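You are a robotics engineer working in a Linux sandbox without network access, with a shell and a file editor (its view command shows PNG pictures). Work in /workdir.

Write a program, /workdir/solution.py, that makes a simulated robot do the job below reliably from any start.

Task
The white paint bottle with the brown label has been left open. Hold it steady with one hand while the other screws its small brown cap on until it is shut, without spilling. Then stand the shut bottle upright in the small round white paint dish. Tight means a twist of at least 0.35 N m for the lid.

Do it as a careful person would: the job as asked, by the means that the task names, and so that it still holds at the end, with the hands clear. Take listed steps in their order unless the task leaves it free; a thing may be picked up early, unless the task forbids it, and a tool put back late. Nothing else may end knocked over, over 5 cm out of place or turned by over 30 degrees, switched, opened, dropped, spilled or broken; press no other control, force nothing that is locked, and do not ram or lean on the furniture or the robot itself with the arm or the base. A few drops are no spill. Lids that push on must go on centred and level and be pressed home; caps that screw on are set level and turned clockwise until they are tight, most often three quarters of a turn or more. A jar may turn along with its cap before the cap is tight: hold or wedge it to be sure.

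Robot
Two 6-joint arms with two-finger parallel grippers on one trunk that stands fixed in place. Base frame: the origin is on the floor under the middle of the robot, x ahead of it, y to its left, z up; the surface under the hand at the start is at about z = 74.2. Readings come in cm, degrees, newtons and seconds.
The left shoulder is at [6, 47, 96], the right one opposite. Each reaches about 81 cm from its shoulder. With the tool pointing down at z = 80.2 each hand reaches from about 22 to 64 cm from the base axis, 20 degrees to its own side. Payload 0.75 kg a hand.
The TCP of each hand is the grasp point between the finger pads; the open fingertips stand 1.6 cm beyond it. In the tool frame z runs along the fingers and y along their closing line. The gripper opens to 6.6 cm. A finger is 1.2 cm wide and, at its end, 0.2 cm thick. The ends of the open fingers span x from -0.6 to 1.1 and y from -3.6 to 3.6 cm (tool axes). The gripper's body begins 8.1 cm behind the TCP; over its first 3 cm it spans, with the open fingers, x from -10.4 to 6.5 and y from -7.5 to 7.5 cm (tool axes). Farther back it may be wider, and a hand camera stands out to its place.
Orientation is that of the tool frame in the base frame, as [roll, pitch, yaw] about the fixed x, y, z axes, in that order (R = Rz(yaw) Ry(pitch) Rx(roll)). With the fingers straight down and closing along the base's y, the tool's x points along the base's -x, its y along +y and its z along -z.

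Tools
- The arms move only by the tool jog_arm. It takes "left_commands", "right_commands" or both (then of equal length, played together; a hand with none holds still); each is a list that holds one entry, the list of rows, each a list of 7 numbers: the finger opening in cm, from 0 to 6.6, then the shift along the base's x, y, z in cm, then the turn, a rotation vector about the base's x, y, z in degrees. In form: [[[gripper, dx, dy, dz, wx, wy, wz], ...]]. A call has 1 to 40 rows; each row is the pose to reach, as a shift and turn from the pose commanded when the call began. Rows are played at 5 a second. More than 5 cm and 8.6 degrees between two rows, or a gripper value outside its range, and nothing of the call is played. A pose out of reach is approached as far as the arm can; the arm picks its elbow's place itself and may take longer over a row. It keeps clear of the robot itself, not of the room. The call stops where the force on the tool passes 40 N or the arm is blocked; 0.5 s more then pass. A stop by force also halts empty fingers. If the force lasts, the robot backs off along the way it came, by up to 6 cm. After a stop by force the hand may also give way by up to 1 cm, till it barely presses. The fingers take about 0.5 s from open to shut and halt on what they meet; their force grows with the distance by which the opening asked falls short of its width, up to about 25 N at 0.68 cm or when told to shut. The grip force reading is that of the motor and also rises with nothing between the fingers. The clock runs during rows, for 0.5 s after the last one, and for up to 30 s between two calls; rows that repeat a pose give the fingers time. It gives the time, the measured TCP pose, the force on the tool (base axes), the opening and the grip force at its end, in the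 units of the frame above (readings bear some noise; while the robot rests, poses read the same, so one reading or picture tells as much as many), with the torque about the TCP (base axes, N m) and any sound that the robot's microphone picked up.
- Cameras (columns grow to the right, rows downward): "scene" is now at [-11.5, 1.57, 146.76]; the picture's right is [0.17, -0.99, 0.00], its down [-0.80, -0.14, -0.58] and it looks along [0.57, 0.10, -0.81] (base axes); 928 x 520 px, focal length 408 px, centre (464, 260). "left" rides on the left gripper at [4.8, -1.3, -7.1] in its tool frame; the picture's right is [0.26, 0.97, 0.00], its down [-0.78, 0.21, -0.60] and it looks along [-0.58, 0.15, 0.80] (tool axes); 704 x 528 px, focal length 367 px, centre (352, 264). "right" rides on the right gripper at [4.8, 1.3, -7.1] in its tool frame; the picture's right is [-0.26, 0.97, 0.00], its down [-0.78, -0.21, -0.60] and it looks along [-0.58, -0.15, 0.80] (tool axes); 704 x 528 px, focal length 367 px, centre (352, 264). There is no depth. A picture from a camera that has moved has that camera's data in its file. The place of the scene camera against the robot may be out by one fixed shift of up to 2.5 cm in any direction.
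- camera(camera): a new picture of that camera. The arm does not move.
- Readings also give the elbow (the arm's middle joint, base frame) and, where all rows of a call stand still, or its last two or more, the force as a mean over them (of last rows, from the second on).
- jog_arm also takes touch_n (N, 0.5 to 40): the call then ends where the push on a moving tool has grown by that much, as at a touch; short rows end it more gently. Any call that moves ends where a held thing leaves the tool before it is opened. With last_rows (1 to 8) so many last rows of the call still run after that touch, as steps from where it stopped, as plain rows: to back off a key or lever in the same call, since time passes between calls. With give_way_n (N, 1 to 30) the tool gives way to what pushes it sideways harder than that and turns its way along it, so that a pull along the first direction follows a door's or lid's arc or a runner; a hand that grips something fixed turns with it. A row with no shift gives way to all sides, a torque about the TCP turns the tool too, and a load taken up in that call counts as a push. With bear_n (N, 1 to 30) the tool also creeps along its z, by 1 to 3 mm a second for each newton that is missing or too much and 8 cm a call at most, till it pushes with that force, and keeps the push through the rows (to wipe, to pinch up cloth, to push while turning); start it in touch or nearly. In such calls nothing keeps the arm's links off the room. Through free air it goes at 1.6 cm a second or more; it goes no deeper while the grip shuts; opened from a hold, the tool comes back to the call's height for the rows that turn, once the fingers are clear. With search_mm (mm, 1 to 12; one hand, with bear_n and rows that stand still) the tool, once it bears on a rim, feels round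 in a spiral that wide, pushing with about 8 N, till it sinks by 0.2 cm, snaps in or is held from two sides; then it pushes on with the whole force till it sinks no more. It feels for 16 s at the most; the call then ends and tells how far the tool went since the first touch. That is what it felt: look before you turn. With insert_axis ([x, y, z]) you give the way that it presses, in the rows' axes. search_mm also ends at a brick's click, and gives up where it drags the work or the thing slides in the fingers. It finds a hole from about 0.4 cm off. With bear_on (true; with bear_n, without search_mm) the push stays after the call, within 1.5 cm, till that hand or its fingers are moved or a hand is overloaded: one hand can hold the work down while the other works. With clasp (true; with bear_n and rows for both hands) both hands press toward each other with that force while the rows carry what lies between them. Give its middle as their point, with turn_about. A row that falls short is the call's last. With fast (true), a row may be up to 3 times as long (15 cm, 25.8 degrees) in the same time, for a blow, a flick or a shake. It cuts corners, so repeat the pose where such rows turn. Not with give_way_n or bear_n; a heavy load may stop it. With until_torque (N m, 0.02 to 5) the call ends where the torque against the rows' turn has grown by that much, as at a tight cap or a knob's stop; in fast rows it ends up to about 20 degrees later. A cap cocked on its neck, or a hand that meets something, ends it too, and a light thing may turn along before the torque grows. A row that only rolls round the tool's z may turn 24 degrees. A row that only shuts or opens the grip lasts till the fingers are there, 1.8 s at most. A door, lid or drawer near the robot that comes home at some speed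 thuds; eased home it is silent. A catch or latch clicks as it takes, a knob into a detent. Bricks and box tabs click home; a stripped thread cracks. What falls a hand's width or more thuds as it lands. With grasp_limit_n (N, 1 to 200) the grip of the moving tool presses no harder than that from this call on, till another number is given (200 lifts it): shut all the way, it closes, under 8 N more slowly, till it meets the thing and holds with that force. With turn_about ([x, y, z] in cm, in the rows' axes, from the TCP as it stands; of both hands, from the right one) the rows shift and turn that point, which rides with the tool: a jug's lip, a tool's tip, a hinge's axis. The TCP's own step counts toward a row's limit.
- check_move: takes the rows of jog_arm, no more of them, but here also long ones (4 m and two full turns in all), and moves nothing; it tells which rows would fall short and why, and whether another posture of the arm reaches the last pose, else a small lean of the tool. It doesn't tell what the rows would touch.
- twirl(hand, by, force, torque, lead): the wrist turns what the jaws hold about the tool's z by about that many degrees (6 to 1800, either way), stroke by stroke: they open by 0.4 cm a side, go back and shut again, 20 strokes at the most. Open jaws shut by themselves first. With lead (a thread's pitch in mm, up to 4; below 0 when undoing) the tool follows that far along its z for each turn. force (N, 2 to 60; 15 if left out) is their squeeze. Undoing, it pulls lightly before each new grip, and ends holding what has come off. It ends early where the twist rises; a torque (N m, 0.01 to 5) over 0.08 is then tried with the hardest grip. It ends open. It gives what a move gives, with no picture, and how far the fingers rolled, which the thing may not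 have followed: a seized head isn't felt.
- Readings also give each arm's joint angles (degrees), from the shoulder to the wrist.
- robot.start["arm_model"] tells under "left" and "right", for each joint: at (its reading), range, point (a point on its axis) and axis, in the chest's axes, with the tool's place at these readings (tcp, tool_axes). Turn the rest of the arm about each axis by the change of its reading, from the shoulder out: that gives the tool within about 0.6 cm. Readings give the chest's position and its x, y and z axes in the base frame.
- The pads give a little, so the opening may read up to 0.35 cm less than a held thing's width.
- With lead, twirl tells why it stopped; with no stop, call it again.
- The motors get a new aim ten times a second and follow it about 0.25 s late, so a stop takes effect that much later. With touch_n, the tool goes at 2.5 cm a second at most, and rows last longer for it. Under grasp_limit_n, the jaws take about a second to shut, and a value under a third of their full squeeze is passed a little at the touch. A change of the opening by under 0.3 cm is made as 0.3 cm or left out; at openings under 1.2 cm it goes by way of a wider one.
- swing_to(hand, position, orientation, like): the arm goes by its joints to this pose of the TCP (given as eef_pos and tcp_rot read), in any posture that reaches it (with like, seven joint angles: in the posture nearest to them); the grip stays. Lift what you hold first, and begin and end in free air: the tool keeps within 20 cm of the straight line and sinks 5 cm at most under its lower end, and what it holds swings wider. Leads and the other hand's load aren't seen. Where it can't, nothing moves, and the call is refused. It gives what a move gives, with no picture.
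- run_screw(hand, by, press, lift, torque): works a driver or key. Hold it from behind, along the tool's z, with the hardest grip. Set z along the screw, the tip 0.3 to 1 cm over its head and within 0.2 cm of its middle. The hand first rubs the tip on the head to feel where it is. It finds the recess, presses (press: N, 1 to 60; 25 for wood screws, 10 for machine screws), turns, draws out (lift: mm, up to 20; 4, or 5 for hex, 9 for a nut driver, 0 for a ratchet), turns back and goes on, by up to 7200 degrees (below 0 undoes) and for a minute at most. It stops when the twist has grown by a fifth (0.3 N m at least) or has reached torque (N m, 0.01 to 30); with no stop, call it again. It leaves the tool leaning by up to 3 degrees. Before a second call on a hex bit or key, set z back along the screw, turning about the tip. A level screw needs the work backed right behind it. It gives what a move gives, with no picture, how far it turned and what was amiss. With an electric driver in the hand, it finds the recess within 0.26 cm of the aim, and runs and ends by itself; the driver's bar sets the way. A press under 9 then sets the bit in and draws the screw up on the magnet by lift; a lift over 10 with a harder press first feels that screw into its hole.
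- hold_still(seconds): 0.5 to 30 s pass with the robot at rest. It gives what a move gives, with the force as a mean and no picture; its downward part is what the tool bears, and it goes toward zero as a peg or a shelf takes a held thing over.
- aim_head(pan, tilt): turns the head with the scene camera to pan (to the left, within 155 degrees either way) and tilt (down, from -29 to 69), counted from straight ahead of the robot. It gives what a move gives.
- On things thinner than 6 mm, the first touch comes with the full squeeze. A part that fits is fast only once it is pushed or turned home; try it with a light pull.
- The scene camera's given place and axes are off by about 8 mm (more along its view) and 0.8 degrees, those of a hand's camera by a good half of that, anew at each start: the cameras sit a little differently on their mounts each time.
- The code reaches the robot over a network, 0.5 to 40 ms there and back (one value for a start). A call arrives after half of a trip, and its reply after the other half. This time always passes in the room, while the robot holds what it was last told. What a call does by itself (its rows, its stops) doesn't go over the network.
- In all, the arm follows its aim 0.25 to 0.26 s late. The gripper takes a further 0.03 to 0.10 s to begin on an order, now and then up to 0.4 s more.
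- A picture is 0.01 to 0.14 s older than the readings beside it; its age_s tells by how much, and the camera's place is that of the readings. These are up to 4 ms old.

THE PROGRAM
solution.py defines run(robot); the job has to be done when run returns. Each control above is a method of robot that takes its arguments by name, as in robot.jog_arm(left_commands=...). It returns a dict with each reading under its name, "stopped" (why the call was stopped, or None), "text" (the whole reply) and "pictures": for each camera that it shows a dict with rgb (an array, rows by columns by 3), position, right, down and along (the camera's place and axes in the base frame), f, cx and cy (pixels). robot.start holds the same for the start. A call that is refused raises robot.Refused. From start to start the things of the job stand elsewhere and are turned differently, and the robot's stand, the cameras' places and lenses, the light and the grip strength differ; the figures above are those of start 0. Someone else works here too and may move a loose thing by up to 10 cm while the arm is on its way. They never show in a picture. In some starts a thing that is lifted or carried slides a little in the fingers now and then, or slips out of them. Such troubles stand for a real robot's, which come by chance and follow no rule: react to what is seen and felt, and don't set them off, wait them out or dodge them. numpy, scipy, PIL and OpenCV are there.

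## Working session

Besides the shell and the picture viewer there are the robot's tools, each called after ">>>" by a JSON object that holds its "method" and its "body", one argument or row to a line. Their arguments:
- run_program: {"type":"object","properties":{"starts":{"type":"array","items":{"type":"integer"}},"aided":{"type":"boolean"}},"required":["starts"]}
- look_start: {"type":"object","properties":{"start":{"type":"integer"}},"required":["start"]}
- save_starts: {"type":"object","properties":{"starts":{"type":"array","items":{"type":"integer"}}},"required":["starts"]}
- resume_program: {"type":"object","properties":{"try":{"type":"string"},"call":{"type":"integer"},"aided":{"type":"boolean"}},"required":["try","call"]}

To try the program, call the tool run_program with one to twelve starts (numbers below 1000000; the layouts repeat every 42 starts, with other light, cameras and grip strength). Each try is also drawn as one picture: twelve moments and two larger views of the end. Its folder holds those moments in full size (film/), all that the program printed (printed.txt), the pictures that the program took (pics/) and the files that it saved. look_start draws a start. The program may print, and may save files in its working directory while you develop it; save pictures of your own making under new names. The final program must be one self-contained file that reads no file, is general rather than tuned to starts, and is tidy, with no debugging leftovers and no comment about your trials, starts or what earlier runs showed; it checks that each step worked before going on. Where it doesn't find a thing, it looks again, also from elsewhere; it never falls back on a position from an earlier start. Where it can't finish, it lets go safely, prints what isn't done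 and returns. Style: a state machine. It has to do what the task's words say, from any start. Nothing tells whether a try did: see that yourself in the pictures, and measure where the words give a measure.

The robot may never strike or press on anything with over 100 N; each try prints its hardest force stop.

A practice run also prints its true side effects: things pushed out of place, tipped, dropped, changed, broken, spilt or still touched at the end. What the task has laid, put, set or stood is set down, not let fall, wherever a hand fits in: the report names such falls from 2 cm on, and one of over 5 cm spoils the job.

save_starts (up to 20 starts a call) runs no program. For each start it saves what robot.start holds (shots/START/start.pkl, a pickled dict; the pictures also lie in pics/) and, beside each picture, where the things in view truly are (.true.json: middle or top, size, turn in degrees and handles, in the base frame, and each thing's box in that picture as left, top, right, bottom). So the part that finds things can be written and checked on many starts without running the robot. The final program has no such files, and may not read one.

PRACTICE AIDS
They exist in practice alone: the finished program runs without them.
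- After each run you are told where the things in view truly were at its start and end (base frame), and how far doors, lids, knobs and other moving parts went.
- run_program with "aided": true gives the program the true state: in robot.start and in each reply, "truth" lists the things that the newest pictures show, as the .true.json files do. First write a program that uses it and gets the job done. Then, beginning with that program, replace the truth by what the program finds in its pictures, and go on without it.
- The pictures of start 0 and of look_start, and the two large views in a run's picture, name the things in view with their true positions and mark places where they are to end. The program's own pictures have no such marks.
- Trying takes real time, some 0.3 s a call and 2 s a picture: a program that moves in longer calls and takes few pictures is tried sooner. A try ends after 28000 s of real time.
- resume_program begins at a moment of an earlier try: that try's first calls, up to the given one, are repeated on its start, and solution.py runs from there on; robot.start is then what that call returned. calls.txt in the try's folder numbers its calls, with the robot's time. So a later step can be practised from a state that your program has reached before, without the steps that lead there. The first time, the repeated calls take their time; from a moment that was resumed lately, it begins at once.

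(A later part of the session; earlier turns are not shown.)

```bash
cd /workdir && sed -n 1,420p solution.py
```

```text
"""Screw the cap on the paint bottle and stand the bottle in the paint dish.

One hand brings the bottle to a spot that both arms reach. The left hand sets the cap on the neck
and then holds the bottle while the right one screws the cap tight. The right hand takes the shut
bottle by its body, from above, and stands it in the dish. All things are found in pictures, and
every grasp is steered by the camera of the hand that makes it. When a step fails, the hands put
down what they hold and the job goes on from a new survey of the table.

Lengths are in cm and angles in degrees, in the base frame unless a name says otherwise.
"""
from collections import namedtuple
from contextlib import suppress

import cv2
import numpy as np
from scipy.ndimage import map_coordinates
from scipy.optimize import least_squares
from scipy.spatial.transform import Rotation

UP = np.array([0., 0., 1.])
TABLE = 74.2

BOTTLE_RADIUS, BOTTLE_HEIGHT = 3.17, 16.8
CAP_RADIUS, CAP_HEIGHT = 1.7, 1.6
DISH_RADIUS, DISH_HEIGHT, DISH_FLOOR = 4.96, 2.3, .4

OPEN = 6.6
WRIST_TO_TCP = 20.
EASY_STRETCH, FULL_STRETCH = 58.5, 59.8    # from the shoulder to the wrist
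FINGER_END, FINGER_CORNER = np.array([0, 0, 1.15]), np.array([.96, 0, 1.15])    # in the tool frame
SAFE_HEIGHT = TABLE + 26
PLATFORM_FRONT = 18.


class Setback(Exception):
    """A step did not work; it may be tried again."""


# ---------------------------------------------------------------- geometry

def unit(vector):
    return vector / np.maximum(np.linalg.norm(vector, axis=-1, keepdims=True), 1e-9)


def turn(rotation_vector):
    return cv2.Rodrigues(np.radians(np.asarray(rotation_vector, float)))[0]


def turn_of(matrix):
    return Rotation.from_matrix(matrix).as_rotvec(degrees=True)


def axes_of(roll_pitch_yaw):
    roll, pitch, yaw = roll_pitch_yaw
    return turn([0, 0, yaw]) @ turn([0, pitch, 0]) @ turn([roll, 0, 0])


def squared_up(columns):
    """The rotation matrix nearest to three rounded axes."""
    left, _, right = np.linalg.svd(np.column_stack(columns))
    return left @ right


def at_height(point, z):
    return np.array([point[0], point[1], z], float)


def level_distance(a, b):
    return np.linalg.norm(np.asarray(a)[..., :2] - np.asarray(b)[..., :2], axis=-1)


def heading(start, end):
    """The level direction from one point to another."""
    return unit((end - start) * [1, 1, 0])


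def angle_between(a, b):
    return np.degrees(np.arccos(np.clip(unit(a) @ unit(b), -1, 1)))


def pitched(pitch):
    """Where 'up' lies in the tool frame when the fingers point this far below level."""
    return np.array([-np.cos(np.radians(pitch)), 0., -np.sin(np.radians(pitch))])


# ---------------------------------------------------------------- pictures

class View:
    """A picture together with the place and axes of its camera."""

    def __init__(self, picture, origin, axes):
        self.origin, self.axes = origin, axes
        self.focal, self.centre = picture['f'], np.array([picture['cx'], picture['cy']]) - .5
        self.gray = cv2.cvtColor(np.ascontiguousarray(picture['rgb']), cv2.COLOR_RGB2GRAY)
        colour = cv2.GaussianBlur(picture['rgb'].astype(np.float32), (0, 0), .8)
        self.tones = np.sqrt(colour)
        self.light = self.tones.mean(axis=2)
        self.redness = np.log((colour[..., 0] + 6) / (colour[..., 1] + 6))
        self.redness -= np.median(self.redness)
        self.brown = np.clip((self.redness - .06) / .18, 0, 1)
        self.teal = np.clip((-self.redness - .2) / .2, 0, 1)
        self.clear = np.ones(self.gray.shape, np.float32)

    def project(self, points):
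        local = (points - self.origin) @ self.axes
        return self.centre + self.focal * local[..., :2] / np.maximum(local[..., 2:], .05)

    def slide_to(self, place, z, mark):
        """Slide a place to height z along the line of sight to a mark that lies this far above it."""
        sight = place + mark * UP - self.origin
        return place + sight * (z - place[2]) / sight[2]

    def blank_out(self, corners):
        """Leave out of account what lies behind the hull of these points."""
        hull = cv2.convexHull(np.clip(self.project(corners), -3000, 3000).astype(np.int32))
        cv2.fillConvexPoly(self.clear, hull, 0)


def sample(image, pixels):
    return map_coordinates(image, [pixels[..., 1], pixels[..., 0]], order=1)


class Outline:
    """Points on the edges of a model: place, direction along and across the edge, and what lies inside."""

    def __init__(self):
        self.points, self.along, self.outward = np.zeros((3, 0, 3))
        self.kinds = np.zeros(0, str)

    def add(self, points, along, outward, kind):
        self.points = np.vstack([self.points, points])
        self.along = np.vstack([self.along, np.broadcast_to(along, points.shape)])
        self.outward = np.vstack([self.outward, np.broadcast_to(outward, points.shape)])
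        self.kinds = np.r_[self.kinds, [kind] * len(points)]

    def arc(self, eye, radius, z, first, last, kind, outward=None, count=16):
        """Part of a circle round the model's axis, in degrees from the side that faces the eye."""
        radial = round_axis(eye, np.linspace(first, last, count))
        self.add(radius * radial + z * UP, np.cross(UP, radial), radial if outward is None else outward, kind)

    def flanks(self, eye, lower, upper, kind, count=6):
        """The two silhouette lines of the cone between two (radius, z) pairs."""
        angle = grazing_angle(eye, lower, upper)
        if angle < 150:
            for radial in round_axis(eye, np.array([-angle, angle])):
                start, end = lower[0] * radial + lower[1] * UP, upper[0] * radial + upper[1] * UP
                self.add(np.linspace(start, end, count), unit(end - start), radial, kind)


def round_axis(eye, angles):
    angles = np.radians(angles) + np.arctan2(eye[1], eye[0])
    return np.column_stack([np.cos(angles), np.sin(angles), np.zeros(len(angles))])


def grazing_angle(eye, lower, upper):
    slope = (upper[0] - lower[0]) / (upper[1] - lower[1])
    return np.degrees(np.arccos(np.clip((lower[0] + slope * (eye[2] - lower[1])) / np.hypot(eye[0], eye[1]), -1, 1)))


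def project_outline(view, outline, origin, axes):
    """The outline's pixels and its outward normals in the picture."""
    pixels, ahead, aside = (view.project(origin + (outline.points + .01 * step) @ axes.T)
                            for step in (0, outline.along, outline.outward))
    normals = unit(ahead - pixels)[:, ::-1] * [1, -1]
    return pixels, normals * np.sign(((aside - pixels) * normals).sum(axis=1, keepdims=True))


def find_edges(view, pixels, normals, kinds, span):
    """For each outline point the nearest fitting edge along its normal, and whether there is one."""
    offsets = np.arange(-span - 2.5, span + 2.6, .5)
    line = pixels[:, None] + offsets[:, None] * normals[:, None]
    tones = np.stack([sample(view.tones[..., k], line) for k in range(3)], axis=-1)
    strength = np.linalg.norm(tones[:, 6:-2] - tones[:, 2:-6], axis=-1)
    brown, light = sample(view.brown, line), tones.mean(axis=-1)
    browner, lighter = brown[:, :-8] - brown[:, 8:], light[:, :-8] - light[:, 8:]
    kinds = kinds[:, None]
    suits = np.clip(np.select([kinds == 'brown', kinds == 'light'], [3 * browner - .3, lighter], -lighter), 0, 1)
    peak = (strength[:, 1:-1] >= strength[:, :-2]) & (strength[:, 1:-1] > strength[:, 2:])
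    score = peak * (np.sqrt(strength) * suits)[:, 1:-1] * np.exp(-.5 * (offsets[5:-5] / span) ** 2)
    rows, best = np.arange(len(pixels)), score.argmax(axis=1)
    before, at, after = (strength[rows, best + k] for k in range(3))
    shift = offsets[5:-5][best] + .25 * (after - before) / np.maximum(2 * at - before - after, 1e-6)
    visible = sample(view.clear, line).min(axis=1) > .5
    return pixels + np.clip(shift, -span, span)[:, None] * normals, visible & (score[rows, best] > .3), visible


Fit = namedtuple('Fit', 'place axes share count')


def fit_outline(view, outline_for, place, axes, place_slack, turn_slack, spans=(10, 6, 3, 2)):
    """Shift and turn a model till its outline lies on the picture's edges.

    The slacks say how far the first guess may be out. The result tells which share of the
    visible outline points, and how many, found their edge."""
    slack = np.r_[np.broadcast_to(place_slack, 3), np.broadcast_to(turn_slack, 3)]
    change = np.zeros(6)

    def placed(change):
        return place + change[:3] * slack[:3], turn(change[3:] * slack[3:]) @ axes

    for span in spans:
        origin, frame = placed(change)
        outline = outline_for((view.origin - origin) @ frame)
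        pixels, normals = project_outline(view, outline, origin, frame)
        edges, found, visible = find_edges(view, pixels, normals, outline.kinds, span)

        def misfit(change):
            origin, frame = placed(change)
            gaps = ((view.project(origin + outline.points @ frame.T) - edges) * normals).sum(axis=1)
            return np.r_[gaps[found], change]
        result = least_squares(misfit, change, loss=edge_loss, f_scale=span / 3, max_nfev=20)
        change = result.x
    count = int((np.abs(result.fun[:-6]) < 1).sum())
    return Fit(*placed(change), count / max(visible.sum(), 1), count)


def edge_loss(squares):
    """Cauchy's loss for edges, and plain squares for the last six terms, which hold on to the first guess."""
    terms = np.array([np.log1p(squares), 1 / (1 + squares), -1 / (1 + squares) ** 2])
    terms[:, -6:] = [squares[-6:], np.ones(6), np.zeros(6)]
    return terms


def edge_planes(view):
    """For each straight edge in the picture, the normal of its plane through the camera, and a weight."""
    segments = cv2.createLineSegmentDetector().detect(view.gray)[0]
    segments = np.zeros((0, 2, 2)) if segments is None else segments.reshape(-1, 2, 2)
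    lengths = np.linalg.norm(segments[:, 0] - segments[:, 1], axis=1)
    keep = (lengths > 22) & (sample(view.clear, segments.mean(axis=1)) > .5)
    rays = np.dstack([(segments[keep] - view.centre) / view.focal, np.ones((keep.sum(), 2))])
    return unit(np.cross(rays[:, 0], rays[:, 1])) @ view.axes.T, np.minimum(lengths[keep], 120) / 60


def room_turn(view, room, guesses, slack):
    """The turn of the camera that makes the picture's straight edges run along the room's three directions."""
    planes, weights = edge_planes(view)

    def misfit(correction):
        turned = planes @ turn(correction).T
        nearest = room.T[np.abs(turned @ room).argmin(axis=1)]
        return np.degrees((turned * nearest).sum(axis=1)), np.cross(turned, nearest)

    def agreement(correction):
        return np.exp(-(misfit(correction)[0] / .7) ** 2) @ weights - .1 * np.sum((correction / slack) ** 2)
    correction, prior = max(guesses, key=agreement), np.eye(3) * (.25 / slack) ** 2
    for width in (.8, .8, .6, .6, .4, .4):
        errors, slopes = misfit(correction)
        pull = slopes.T * weights ** 2 * np.exp(-.5 * (errors / width) ** 2)
        correction = correction - np.linalg.solve(pull @ slopes + prior, pull @ errors + prior @ correction)
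    return correction


def grid(*ranges):
    return np.stack(np.meshgrid(*ranges), axis=-1).reshape(-1, len(ranges))


def best_apart(places, scores, count, distance):
    """Up to `count` of the best places that keep this distance from each other."""
    chosen = []
    while len(places) and len(chosen) < count:
        chosen.append(places[scores.argmax()])
        apart = np.linalg.norm(places - chosen[-1], axis=1) > distance
        places, scores = places[apart], scores[apart]
    return chosen


# ---------------------------------------------------------------- models of the things

BAND = (5.55, 8.06)
RING_RADIUS, RING = 1.68, (15.05, 15.23)
NECK_RADIUS, MOUTH_RADIUS = 1.4, 1.265
DISH_RIM = 2.05


def bottle_outline(eye):
    outline = Outline()
    front = max(grazing_angle(eye, (BOTTLE_RADIUS, 0), (BOTTLE_RADIUS, 1)) - 12, 1)
    outline.arc(eye, BOTTLE_RADIUS, BAND[0], -front, front, 'brown', -UP)
    outline.arc(eye, BOTTLE_RADIUS, BAND[1], -front, front, 'brown', UP)
    outline.flanks(eye, (BOTTLE_RADIUS, BAND[0] + .3), (BOTTLE_RADIUS, BAND[1] - .3), 'brown')
    outline.flanks(eye, (BOTTLE_RADIUS, 1), (BOTTLE_RADIUS, 4), 'light', 5)
    outline.flanks(eye, (BOTTLE_RADIUS, 9), (BOTTLE_RADIUS, 11.3), 'light', 5)
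    if np.linalg.norm(eye - RING[1] * UP) < 30:
        if eye[2] > RING[1]:
            outline.arc(eye, RING_RADIUS, RING[0], -70, 70, 'brown', -UP)
        else:
            outline.arc(eye, RING_RADIUS, RING[1], -70, 70, 'dark', UP)
    return outline


def neck_outline(eye):
    outline = Outline()
    outline.arc(eye, RING_RADIUS, RING[0], -80, 80, 'brown', count=24)
    outline.arc(eye, NECK_RADIUS, RING[1], -70, 70, 'brown', -round_axis(eye, np.linspace(-70, 70, 16)))
    outline.arc(eye, MOUTH_RADIUS, BOTTLE_HEIGHT, -172, 172, 'dark', count=24)
    return outline


def crown_outline(eye):
    """The cap without its lower edge."""
    outline, side = Outline(), grazing_angle(eye, (CAP_RADIUS, 0), (CAP_RADIUS, 1))
    outline.arc(eye, CAP_RADIUS - .05, CAP_HEIGHT, side + 5, 355 - side, 'brown', count=24)
    outline.arc(eye, CAP_RADIUS - .05, CAP_HEIGHT, 15 - side, side - 15, 'brown', UP)
    outline.flanks(eye, (CAP_RADIUS, .15), (CAP_RADIUS, CAP_HEIGHT - .2), 'brown', 8)
    return outline


def cap_outline(eye, foot=0.):
    outline, side = crown_outline(eye), grazing_angle(eye, (CAP_RADIUS, 0), (CAP_RADIUS, 1))
    outline.arc(eye, CAP_RADIUS, foot, 5 - side, side - 5, 'brown', count=24)
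    return outline


def mounted_cap_outline(eye):
    """From above, the brown of a cap on the bottle runs on into the brown ring under it."""
    return cap_outline(eye, -.4)


def dish_outline(eye):
    outline = Outline()
    outline.arc(eye, DISH_RADIUS, DISH_RIM, -178, 178, 'light', count=90)
    return outline


def finger_lines(gap, side):
    """The tip's far corner and near corner, and the edges that run back from them, in the tool frame."""
    return (np.array([0., side * gap / 2, 1.15]), np.array([-.359, side * .098, -1]),
            np.array([.96, side * (gap / 2 + .22), 1.15]), np.array([.203, side * .425, -1]))


def finger_outline(gap):
    outline, back = Outline(), np.linspace(.25, 3.2, 16)[:, None]
    for side in (-1, 1):
        far, far_edge, near, near_edge = finger_lines(gap, side)
        outline.add(far + back * far_edge, far_edge, [-1, 0, 0], 'dark')
        outline.add(near + .8 * back * near_edge, near_edge, [1, 0, 0], 'dark')
        outline.add(far + np.linspace(.2, .8, 5)[:, None] * [1, 0, 0], [1, 0, 0], [0, -side, 0], 'dark')
    return outline


def finger_hull(gap, side):
    far, far_edge, near, near_edge = finger_lines(gap, side)
    inward = np.array([0, -.05 * side, .05])
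    return np.array([far + inward, near + inward + [.1, -.2 * side, 0], far + 6 * far_edge + inward,
                     near + 5 * near_edge + [.15, 0, 0], [2.8, side * gap / 2, -4.5],
                     [2.8, side * (gap / 2 + 2.5), -4.5]])


def ring_of(radius, heights, first, last, count=7):
    """Points round a model's axis, whose x points to the eye."""
    flat = radius * round_axis([1, 0], np.linspace(first, last, count))
    return np.vstack([flat + z * UP for z in heights])


Model = namedtuple('Model', 'name radius height mark outline pattern')    # mark: the height of its plainest feature

NECK = Model('neck', BOTTLE_RADIUS, BOTTLE_HEIGHT, RING[1], neck_outline, [
    ('brown', 1, ring_of(1.56, (15.15,), -80, 80, 13)),
    ('brown', -.5, ring_of(1.38, (15.8,), -60, 60)), ('brown', -.5, ring_of(2.1, (14.3,), -70, 70))])
BOTTLE = Model('bottle', BOTTLE_RADIUS, BOTTLE_HEIGHT, np.mean(BAND), bottle_outline, [
    ('brown', 1, ring_of(3.15, (6.1, 6.8, 7.5), -66, 66)), ('brown', -1, ring_of(3.15, (4.7, 8.9), -66, 66)),
    ('brown', -.5, ring_of(3.9, (6.5, 7.5), -90, 90, 2)), ('brown', .3, ring_of(1.6, (15.1,), -75, 75, 11)),
    ('light', .1, ring_of(2.4, (3, 10.5, 12), -90, 90, 3)), ('light', -.1, ring_of(4, (3, 10.5, 12), -90, 90, 2))])
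CAP = Model('cap', CAP_RADIUS, CAP_HEIGHT, CAP_HEIGHT / 2, cap_outline, [
    ('brown', .6, ring_of(1.55, (.45, .8, 1.15), -70, 70)), ('brown', .4, ring_of(1.15, (1.5,), 0, 324, 10)),
    ('brown', -.6, ring_of(2.3, (-.1,), -90, 90, 9)), ('brown', -.6, ring_of(2.3, (1.7,), 90, 270, 9))])
MOUNTED_CAP = CAP._replace(outline=mounted_cap_outline)
DISH = Model('dish', DISH_RADIUS, DISH_HEIGHT, DISH_RIM, dish_outline, [
    ('teal', .5, ring_of(1, (.6,), 0, 300, 6)),
    ('light', .15, ring_of(4.55, (DISH_RIM,), 0, 345, 24)), ('light', -.15, ring_of(5.5, (DISH_RIM,), 0, 345, 24))])


def hull_of(model, place, margin=0.):
    return place + ring_of(model.radius + margin, (0, model.height + margin), 0, 330, 12)


def likely_places(view, model, near, spread, rise):
    """The places round `near` where the picture's colours suit the model best."""
    step = np.clip(spread / 30, .15, .5)
    flat, heights = np.arange(-spread, spread + .01, step), np.arange(-rise, rise + .01, .4)
    places = near + grid(flat, flat, heights)
    facing = heading(places, view.origin)
    frames = np.stack([facing, np.cross(UP, facing), np.broadcast_to(UP, facing.shape)], axis=1)
    score, where_hidden = np.zeros(len(places)), {'brown': 0, 'teal': .3, 'light': np.median(view.light)}
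    for colour, weight, points in model.pattern:
        pixels = view.project(places[:, None] + points @ frames)
        seen = sample(view.clear, pixels)
        values = seen * sample(getattr(view, colour), pixels) + (1 - seen) * where_hidden[colour]
        score += weight * values.mean(axis=1)
    return best_apart(places[score > .2], score[score > .2], 3, 1.2)


def locate(view, model, near, spread, rise=.8, tilt=.01):
    """Fit the model to the picture within `spread` of a place and `rise` of its height; None if it is not there."""
    guesses = [(place, .6) for place in likely_places(view, model, near, spread, rise)] + [(near, .6), (near, .25)]
    least_share, fits = .6 if model is DISH else .4, []
    for place, doubt in guesses:
        distance = np.linalg.norm(place + model.height / 2 * UP - view.origin)
        spans = np.maximum(doubt * np.array([1, .5, 0, 0]) * view.focal / distance, (3, 3, 3, 2))
        fit = fit_outline(view, model.outline, place, np.eye(3), max(1, distance / 25), (tilt, tilt, .01), spans)
        if fit.share > least_share and fit.count >= 20:
            fits.append(fit)
    return max(fits, key=lambda fit: fit.count, default=None)


# ---------------------------------------------------------------- arms

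Hold = namedtuple('Hold', 'tcp up gap is_heavy')    # how a hand stood when it took its load


class Arm:
    """One arm. Poses are a tool point, the direction of 'up' in the tool frame and the wrist's roll."""

    JOINTS = [0, 1, 3, 4, 5, 6]
    # Through sag and friction a joint rests off its command: by the first row after a rise, the second after a fall.
    RESTS = np.array([[-.17, .25, 0, -.15, -.1, -.25], [.13, 2.2, .8, .15, .35, .2]])
    LOAD_SAG = np.array([0, 1.1, .2, 0, 0, 0])

    def __init__(self, rig, side):
        self.rig, self.side = rig, side
```

>>> {"method": "run_program", "body": {
  "starts": [312,313,314,315,316,317,318,319,320,321,322,323]
}}

```text
start 312: the program ran to its end; ended at 260 s after 155 calls; force stops 0; side effects: none; picture: runs/045_start312/film.png
truly, at the start (base frame, cm): sepia wash bottle middle [34.9, 0.2, 82.6], turned 175.0 degrees; paint dish middle [32.7, -18.4, 75.4], turned 54.0 degrees; flatbed scanner scan button middle [40.5, -26.3, 83.5], slid to -0.0 (shut 0.0, open 0.2); lid middle [54.4, 9.2, 75.0], turned -45.0 degrees; scanner lid middle [67.8, -28.2, 85.0], turned to -0.0 degrees (shut 0.0, open 80.0)
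truly, at the end (base frame, cm): sepia wash bottle middle [32.8, -18.2, 83.0], turned 164.0 degrees; paint dish middle [32.7, -18.4, 75.4], turned 54.0 degrees; lid middle [32.8, -18.2, 91.0], turned 24.0 degrees; flatbed scanner scan button middle [40.5, -26.3, 83.5], slid to -0.0 (shut 0.0, open 0.2)
truly, parts that move: flatbed scanner scan button slides from 0 (shut) to 2 (open) mm: -0 at the start, -0 to -0 on the way, -0 at the end; scanner lid turns from 0 (shut) to 80 (open) degrees: -0 at the start, -0 to -0 on the way, -0 at the end

start 313: the program ran to its end; ended at 469 s after 261 calls; force stops 0; side effects: none; picture: runs/045_start313/film.png
truly, at the start (base frame, cm): sepia wash bottle middle [64.4, 11.8, 82.6], turned -131.0 degrees; paint dish middle [46.8, -11.2, 75.4], turned -105.0 degrees; flatbed scanner scan button middle [44.0, -29.8, 83.5], slid to -0.0 (shut 0.0, open 0.2); lid middle [58.0, 5.7, 75.0], turned -45.0 degrees
truly, at the end (base frame, cm): sepia wash bottle middle [46.7, -11.0, 83.0], turned -155.0 degrees; paint dish middle [46.8, -11.2, 75.4], turned -106.0 degrees; flatbed scanner scan button middle [44.0, -29.8, 83.5], slid to -0.0 (shut 0.0, open 0.2); lid middle [46.7, -11.0, 91.0], turned 32.0 degrees
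truly, parts that move: flatbed scanner scan button slides from 0 (shut) to 2 (open) mm: -0 at the start, -0 to -0 on the way, -0 at the end; printer paper drawer slides from 0 (shut) to 306 (open) mm: 0 at the start, 0 to 0 on the way, 0 at the end; scanner lid turns from 0 (shut) to 80 (open) degrees: -0 at the start, -0 to -0 on the way, -0 at the end
stand_in_dish: the right fingers have lost their hold
stand_in_dish: the right fingers have lost their hold

start 314: the program ran to its end; ended at 390 s after 219 calls; force stops 0; side effects: none; picture: runs/045_start314/film.png
truly, at the start (base frame, cm): sepia wash bottle middle [34.2, -20.7, 82.6], turned -112.0 degrees; paint dish middle [24.4, -11.8, 75.4], turned 3.0 degrees; flatbed scanner scan button middle [40.4, -26.3, 83.5], slid to -0.0 (shut 0.0, open 0.2); lid middle [54.4, 9.2, 75.0], turned -45.0 degrees
truly, at the end (base frame, cm): sepia wash bottle middle [24.4, -11.7, 83.0], turned -101.0 degrees; paint dish middle [24.4, -11.8, 75.4], turned 2.0 degrees; lid middle [24.4, -11.7, 91.0], turned 32.0 degrees; flatbed scanner scan button middle [40.4, -26.3, 83.5], slid to -0.0 (shut 0.0, open 0.2)
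truly, parts that move: flatbed scanner scan button slides from 0 (shut) to 2 (open) mm: -0 at the start, -0 to -0 on the way, -0 at the end; scanner lid turns from 0 (shut) to 80 (open) degrees: -0 at the start, -0 to -0 on the way, -0 at the end
stand_in_dish: the right fingers have lost their hold

start 315: the program ran to its end; ended at 376 s after 197 calls; force stops 0; side effects: none; picture: runs/045_start315/film.png
truly, at the start (base frame, cm): sepia wash bottle middle [54.9, -2.0, 82.6], turned -146.0 degrees; paint dish middle [40.0, -6.2, 75.4], turned 125.0 degrees; flatbed scanner scan button middle [36.9, -29.8, 83.5], slid to -0.0 (shut 0.0, open 0.2); lid middle [50.9, 5.7, 75.0], turned -45.0 degrees
truly, at the end (base frame, cm): sepia wash bottle middle [40.1, -6.2, 83.0], turned -173.0 degrees; paint dish middle [40.0, -6.2, 75.4], turned 125.0 degrees; flatbed scanner scan button middle [36.9, -29.8, 83.5], slid to -0.0 (shut 0.0, open 0.2); lid middle [40.1, -6.2, 91.0], turned 24.0 degrees; scanner lid middle [64.3, -31.7, 85.0], turned to -0.0 degrees (shut 0.0, open 80.0)
truly, parts that move: flatbed scanner scan button slides from 0 (shut) to 2 (open) mm: -0 at the start, -0 to -0 on the way, -0 at the end; scanner lid turns from 0 (shut) to 80 (open) degrees: -0 at the start, -0 to -0 on the way, -0 at the end
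bring_bottle: the bottle slides in the fingers

start 316: the program ran to its end; ended at 667 s after 365 calls; force stops 0; side effects: wash bottle tipped; wash bottle was dropped, not set down; picture: runs/045_start316/film.png
truly, at the start (base frame, cm): sepia wash bottle middle [45.4, 1.1, 82.6], turned 23.0 degrees; paint dish middle [26.9, -15.8, 75.4], turned 129.0 degrees; flatbed scanner scan button middle [44.0, -22.8, 83.5], slid to -0.0 (shut 0.0, open 0.2); lid middle [58.0, 12.8, 75.0], turned -45.0 degrees; scanner lid middle [71.4, -24.6, 85.0], turned to -0.0 degrees (shut 0.0, open 80.0)
truly, at the end (base frame, cm): sepia wash bottle middle [40.1, -3.1, 77.3], turned -48.0 degrees; paint dish middle [26.9, -15.8, 75.4], turned 129.0 degrees; flatbed scanner scan button middle [44.0, -22.8, 83.5], slid to -0.0 (shut 0.0, open 0.2); lid middle [46.0, 2.2, 77.3], turned -48.0 degrees
truly, parts that move: flatbed scanner scan button slides from 0 (shut) to 2 (open) mm: -0 at the start, -0 to -0 on the way, -0 at the end; scanner lid turns from 0 (shut) to 80 (open) degrees: -0 at the start, -0 to -0 on the way, -0 at the end
bring_bottle: the bottle slides in the fingers
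stand_in_dish: the bottle slides in the fingers
stand_in_dish: the bottle slides in the fingers
stand_in_dish: the right fingers have lost their hold
survey: the bottle is not found
survey: the bottle is not found
survey: the bottle is not found
survey: the bottle is not found
survey: the bottle is not found
survey: the bottle is not found
Not done: the bottle does not stand in the dish.

start 317: the program ran to its end; ended at 331 s after 184 calls; force stops 0; side effects: none; picture: runs/045_start317/film.png
truly, at the start (base frame, cm): sepia wash bottle middle [61.0, 3.9, 82.6], turned 114.0 degrees; paint dish middle [39.5, -3.2, 75.4], turned 7.0 degrees; flatbed scanner scan button middle [40.4, -26.3, 83.5], slid to -0.0 (shut 0.0, open 0.2); lid middle [54.4, 9.2, 75.0], turned -45.0 degrees; scanner lid middle [67.8, -28.2, 85.0], turned to -0.0 degrees (shut 0.0, open 80.0)
truly, at the end (base frame, cm): sepia wash bottle middle [39.5, -3.0, 83.0], turned 89.0 degrees; paint dish middle [39.5, -3.2, 75.4], turned 7.0 degrees; flatbed scanner scan button middle [40.4, -26.3, 83.5], slid to -0.0 (shut 0.0, open 0.2); lid middle [39.5, -3.0, 91.0], turned 26.0 degrees
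truly, parts that move: flatbed scanner scan button slides from 0 (shut) to 2 (open) mm: -0 at the start, -0 to -0 on the way, -0 at the end; scanner lid turns from 0 (shut) to 80 (open) degrees: -0 at the start, -0 to -0 on the way, -0 at the end; printer paper drawer slides from 0 (shut) to 306 (open) mm: 0 at the start, 0 to 0 on the way, 0 at the end

start 318: the program ran to its end; ended at 331 s after 183 calls; force stops 0; side effects: none; picture: runs/045_start318/film.png
truly, at the start (base frame, cm): sepia wash bottle middle [59.5, 2.9, 82.6], turned -39.0 degrees; paint dish middle [39.7, -6.0, 75.4], turned -116.0 degrees; flatbed scanner scan button middle [40.5, -26.3, 83.5], slid to -0.0 (shut 0.0, open 0.2); scanner lid middle [67.8, -28.2, 85.0], turned to -0.0 degrees (shut 0.0, open 80.0); lid middle [54.4, 9.2, 75.0], turned -45.0 degrees
truly, at the end (base frame, cm): sepia wash bottle middle [39.5, -6.0, 83.0], turned -65.0 degrees; paint dish middle [39.7, -6.0, 75.4], turned -116.0 degrees; flatbed scanner scan button middle [40.5, -26.3, 83.5], slid to -0.0 (shut 0.0, open 0.2); lid middle [39.5, -6.0, 91.0], turned 21.0 degrees
truly, parts that move: flatbed scanner scan button slides from 0 (shut) to 2 (open) mm: -0 at the start, -0 to -0 on the way, -0 at the end; scanner lid turns from 0 (shut) to 80 (open) degrees: -0 at the start, -0 to -0 on the way, -0 at the end; printer paper drawer slides from 0 (shut) to 306 (open) mm: 0 at the start, 0 to 0 on the way, 0 at the end

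start 319: the program ran to its end; ended at 296 s after 170 calls; force stops 0; side effects: none; picture: runs/045_start319/film.png
truly, at the start (base frame, cm): sepia wash bottle middle [38.8, -17.9, 82.6], turned 10.0 degrees; paint dish middle [25.4, -24.5, 75.4], turned -33.0 degrees; flatbed scanner scan button middle [36.9, -29.8, 83.5], slid to -0.0 (shut 0.0, open 0.2); lid middle [50.9, 5.7, 75.0], turned -45.0 degrees; scanner lid middle [64.3, -31.7, 85.0], turned to -0.0 degrees (shut 0.0, open 80.0)
truly, at the end (base frame, cm): sepia wash bottle middle [25.5, -24.7, 83.0], turned 20.0 degrees; paint dish middle [25.4, -24.5, 75.4], turned -33.0 degrees; lid middle [25.5, -24.7, 91.0], turned 31.0 degrees; flatbed scanner scan button middle [36.9, -29.8, 83.5], slid to -0.0 (shut 0.0, open 0.2); scanner lid middle [64.3, -31.7, 85.0], turned to -0.0 degrees (shut 0.0, open 80.0)
truly, parts that move: flatbed scanner scan button slides from 0 (shut) to 2 (open) mm: -0 at the start, -0 to -0 on the way, -0 at the end; scanner lid turns from 0 (shut) to 80 (open) degrees: -0 at the start, -0 to -0 on the way, -0 at the end

start 320: the program ran to its end; ended at 300 s after 168 calls; force stops 0; side effects: none; picture: runs/045_start320/film.png
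truly, at the start (base frame, cm): sepia wash bottle middle [59.0, 2.6, 82.6], turned 48.0 degrees; paint dish middle [36.1, -11.5, 75.4], turned 38.0 degrees; flatbed scanner scan button middle [36.9, -29.8, 83.5], slid to -0.0 (shut 0.0, open 0.2); lid middle [50.9, 5.7, 75.0], turned -45.0 degrees
truly, at the end (base frame, cm): sepia wash bottle middle [36.3, -11.1, 83.0], turned 6.0 degrees; paint dish middle [36.1, -11.5, 75.4], turned 38.0 degrees; flatbed scanner scan button middle [36.9, -29.8, 83.5], slid to -0.0 (shut 0.0, open 0.2); lid middle [36.3, -11.1, 91.0], turned 10.0 degrees; scanner lid middle [64.3, -31.7, 85.0], turned to -0.0 degrees (shut 0.0, open 80.0)
truly, parts that move: flatbed scanner scan button slides from 0 (shut) to 2 (open) mm: -0 at the start, -0 to -0 on the way, -0 at the end; scanner lid turns from 0 (shut) to 80 (open) degrees: -0 at the start, -0 to -0 on the way, -0 at the end; printer paper drawer slides from 0 (shut) to 306 (open) mm: 0 at the start, 0 to 0 on the way, 0 at the end

start 321: the program ran to its end; ended at 410 s after 235 calls; force stops 0; side effects: none; picture: runs/045_start321/film.png
truly, at the start (base frame, cm): sepia wash bottle middle [54.0, -1.4, 82.6], turned -166.0 degrees; paint dish middle [38.0, -5.3, 75.4], turned -39.0 degrees; flatbed scanner scan button middle [44.0, -22.8, 83.5], slid to -0.0 (shut 0.0, open 0.2); lid middle [58.0, 12.7, 75.0], turned -45.0 degrees
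truly, at the end (base frame, cm): sepia wash bottle middle [38.2, -5.6, 83.0], turned -174.0 degrees; paint dish middle [38.0, -5.3, 75.4], turned -39.0 degrees; flatbed scanner scan button middle [44.0, -22.8, 83.5], slid to -0.0 (shut 0.0, open 0.2); lid middle [38.2, -5.6, 91.0], turned 36.0 degrees
truly, parts that move: flatbed scanner scan button slides from 0 (shut) to 2 (open) mm: -0 at the start, -0 to -0 on the way, -0 at the end; scanner lid turns from 0 (shut) to 80 (open) degrees: -0 at the start, -0 to -0 on the way, -0 at the end
stand_in_dish: the bottle slides in the fingers
stand_in_dish: the right fingers have lost their hold

start 322: the program ran to its end; ended at 358 s after 223 calls; force stops 0; side effects: none; picture: runs/045_start322/film.png
truly, at the start (base frame, cm): sepia wash bottle middle [44.7, -14.0, 82.6], turned -4.0 degrees; paint dish middle [34.7, -21.1, 75.4], turned 120.0 degrees; flatbed scanner scan button middle [36.9, -29.8, 83.5], slid to -0.0 (shut 0.0, open 0.2); lid middle [50.9, 5.7, 75.0], turned -45.0 degrees
truly, at the end (base frame, cm): sepia wash bottle middle [34.8, -20.8, 83.0], turned -5.0 degrees; paint dish middle [34.7, -21.1, 75.4], turned 120.0 degrees; lid middle [34.8, -20.8, 91.0], turned 34.0 degrees; flatbed scanner scan button middle [36.9, -29.8, 83.5], slid to -0.0 (shut 0.0, open 0.2); scanner lid middle [64.3, -31.7, 85.0], turned to -0.0 degrees (shut 0.0, open 80.0)
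truly, parts that move: flatbed scanner scan button slides from 0 (shut) to 2 (open) mm: -0 at the start, -0 to -0 on the way, -0 at the end; scanner lid turns from 0 (shut) to 80 (open) degrees: -0 at the start, -0 to -0 on the way, -0 at the end

start 323: the program ran to its end; ended at 306 s after 171 calls; force stops 0; side effects: none; picture: runs/045_start323/film.png
truly, at the start (base frame, cm): sepia wash bottle middle [39.9, -25.0, 82.6], turned 20.0 degrees; paint dish middle [26.3, -19.1, 75.4], turned 110.0 degrees; flatbed scanner scan button middle [40.5, -33.4, 83.5], slid to -0.0 (shut 0.0, open 0.2); lid middle [54.4, 2.1, 75.0], turned -45.0 degrees
truly, at the end (base frame, cm): sepia wash bottle middle [26.4, -18.6, 83.0], turned 38.0 degrees; paint dish middle [26.3, -19.1, 75.4], turned 110.0 degrees; lid middle [26.4, -18.6, 91.0], turned 28.0 degrees; flatbed scanner scan button middle [40.5, -33.4, 83.5], slid to -0.0 (shut 0.0, open 0.2)
truly, parts that move: flatbed scanner scan button slides from 0 (shut) to 2 (open) mm: -0 at the start, -0 to -0 on the way, -0 at the end; scanner lid turns from 0 (shut) to 80 (open) degrees: -0 at the start, -0 to -0 on the way, -0 at the end
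```

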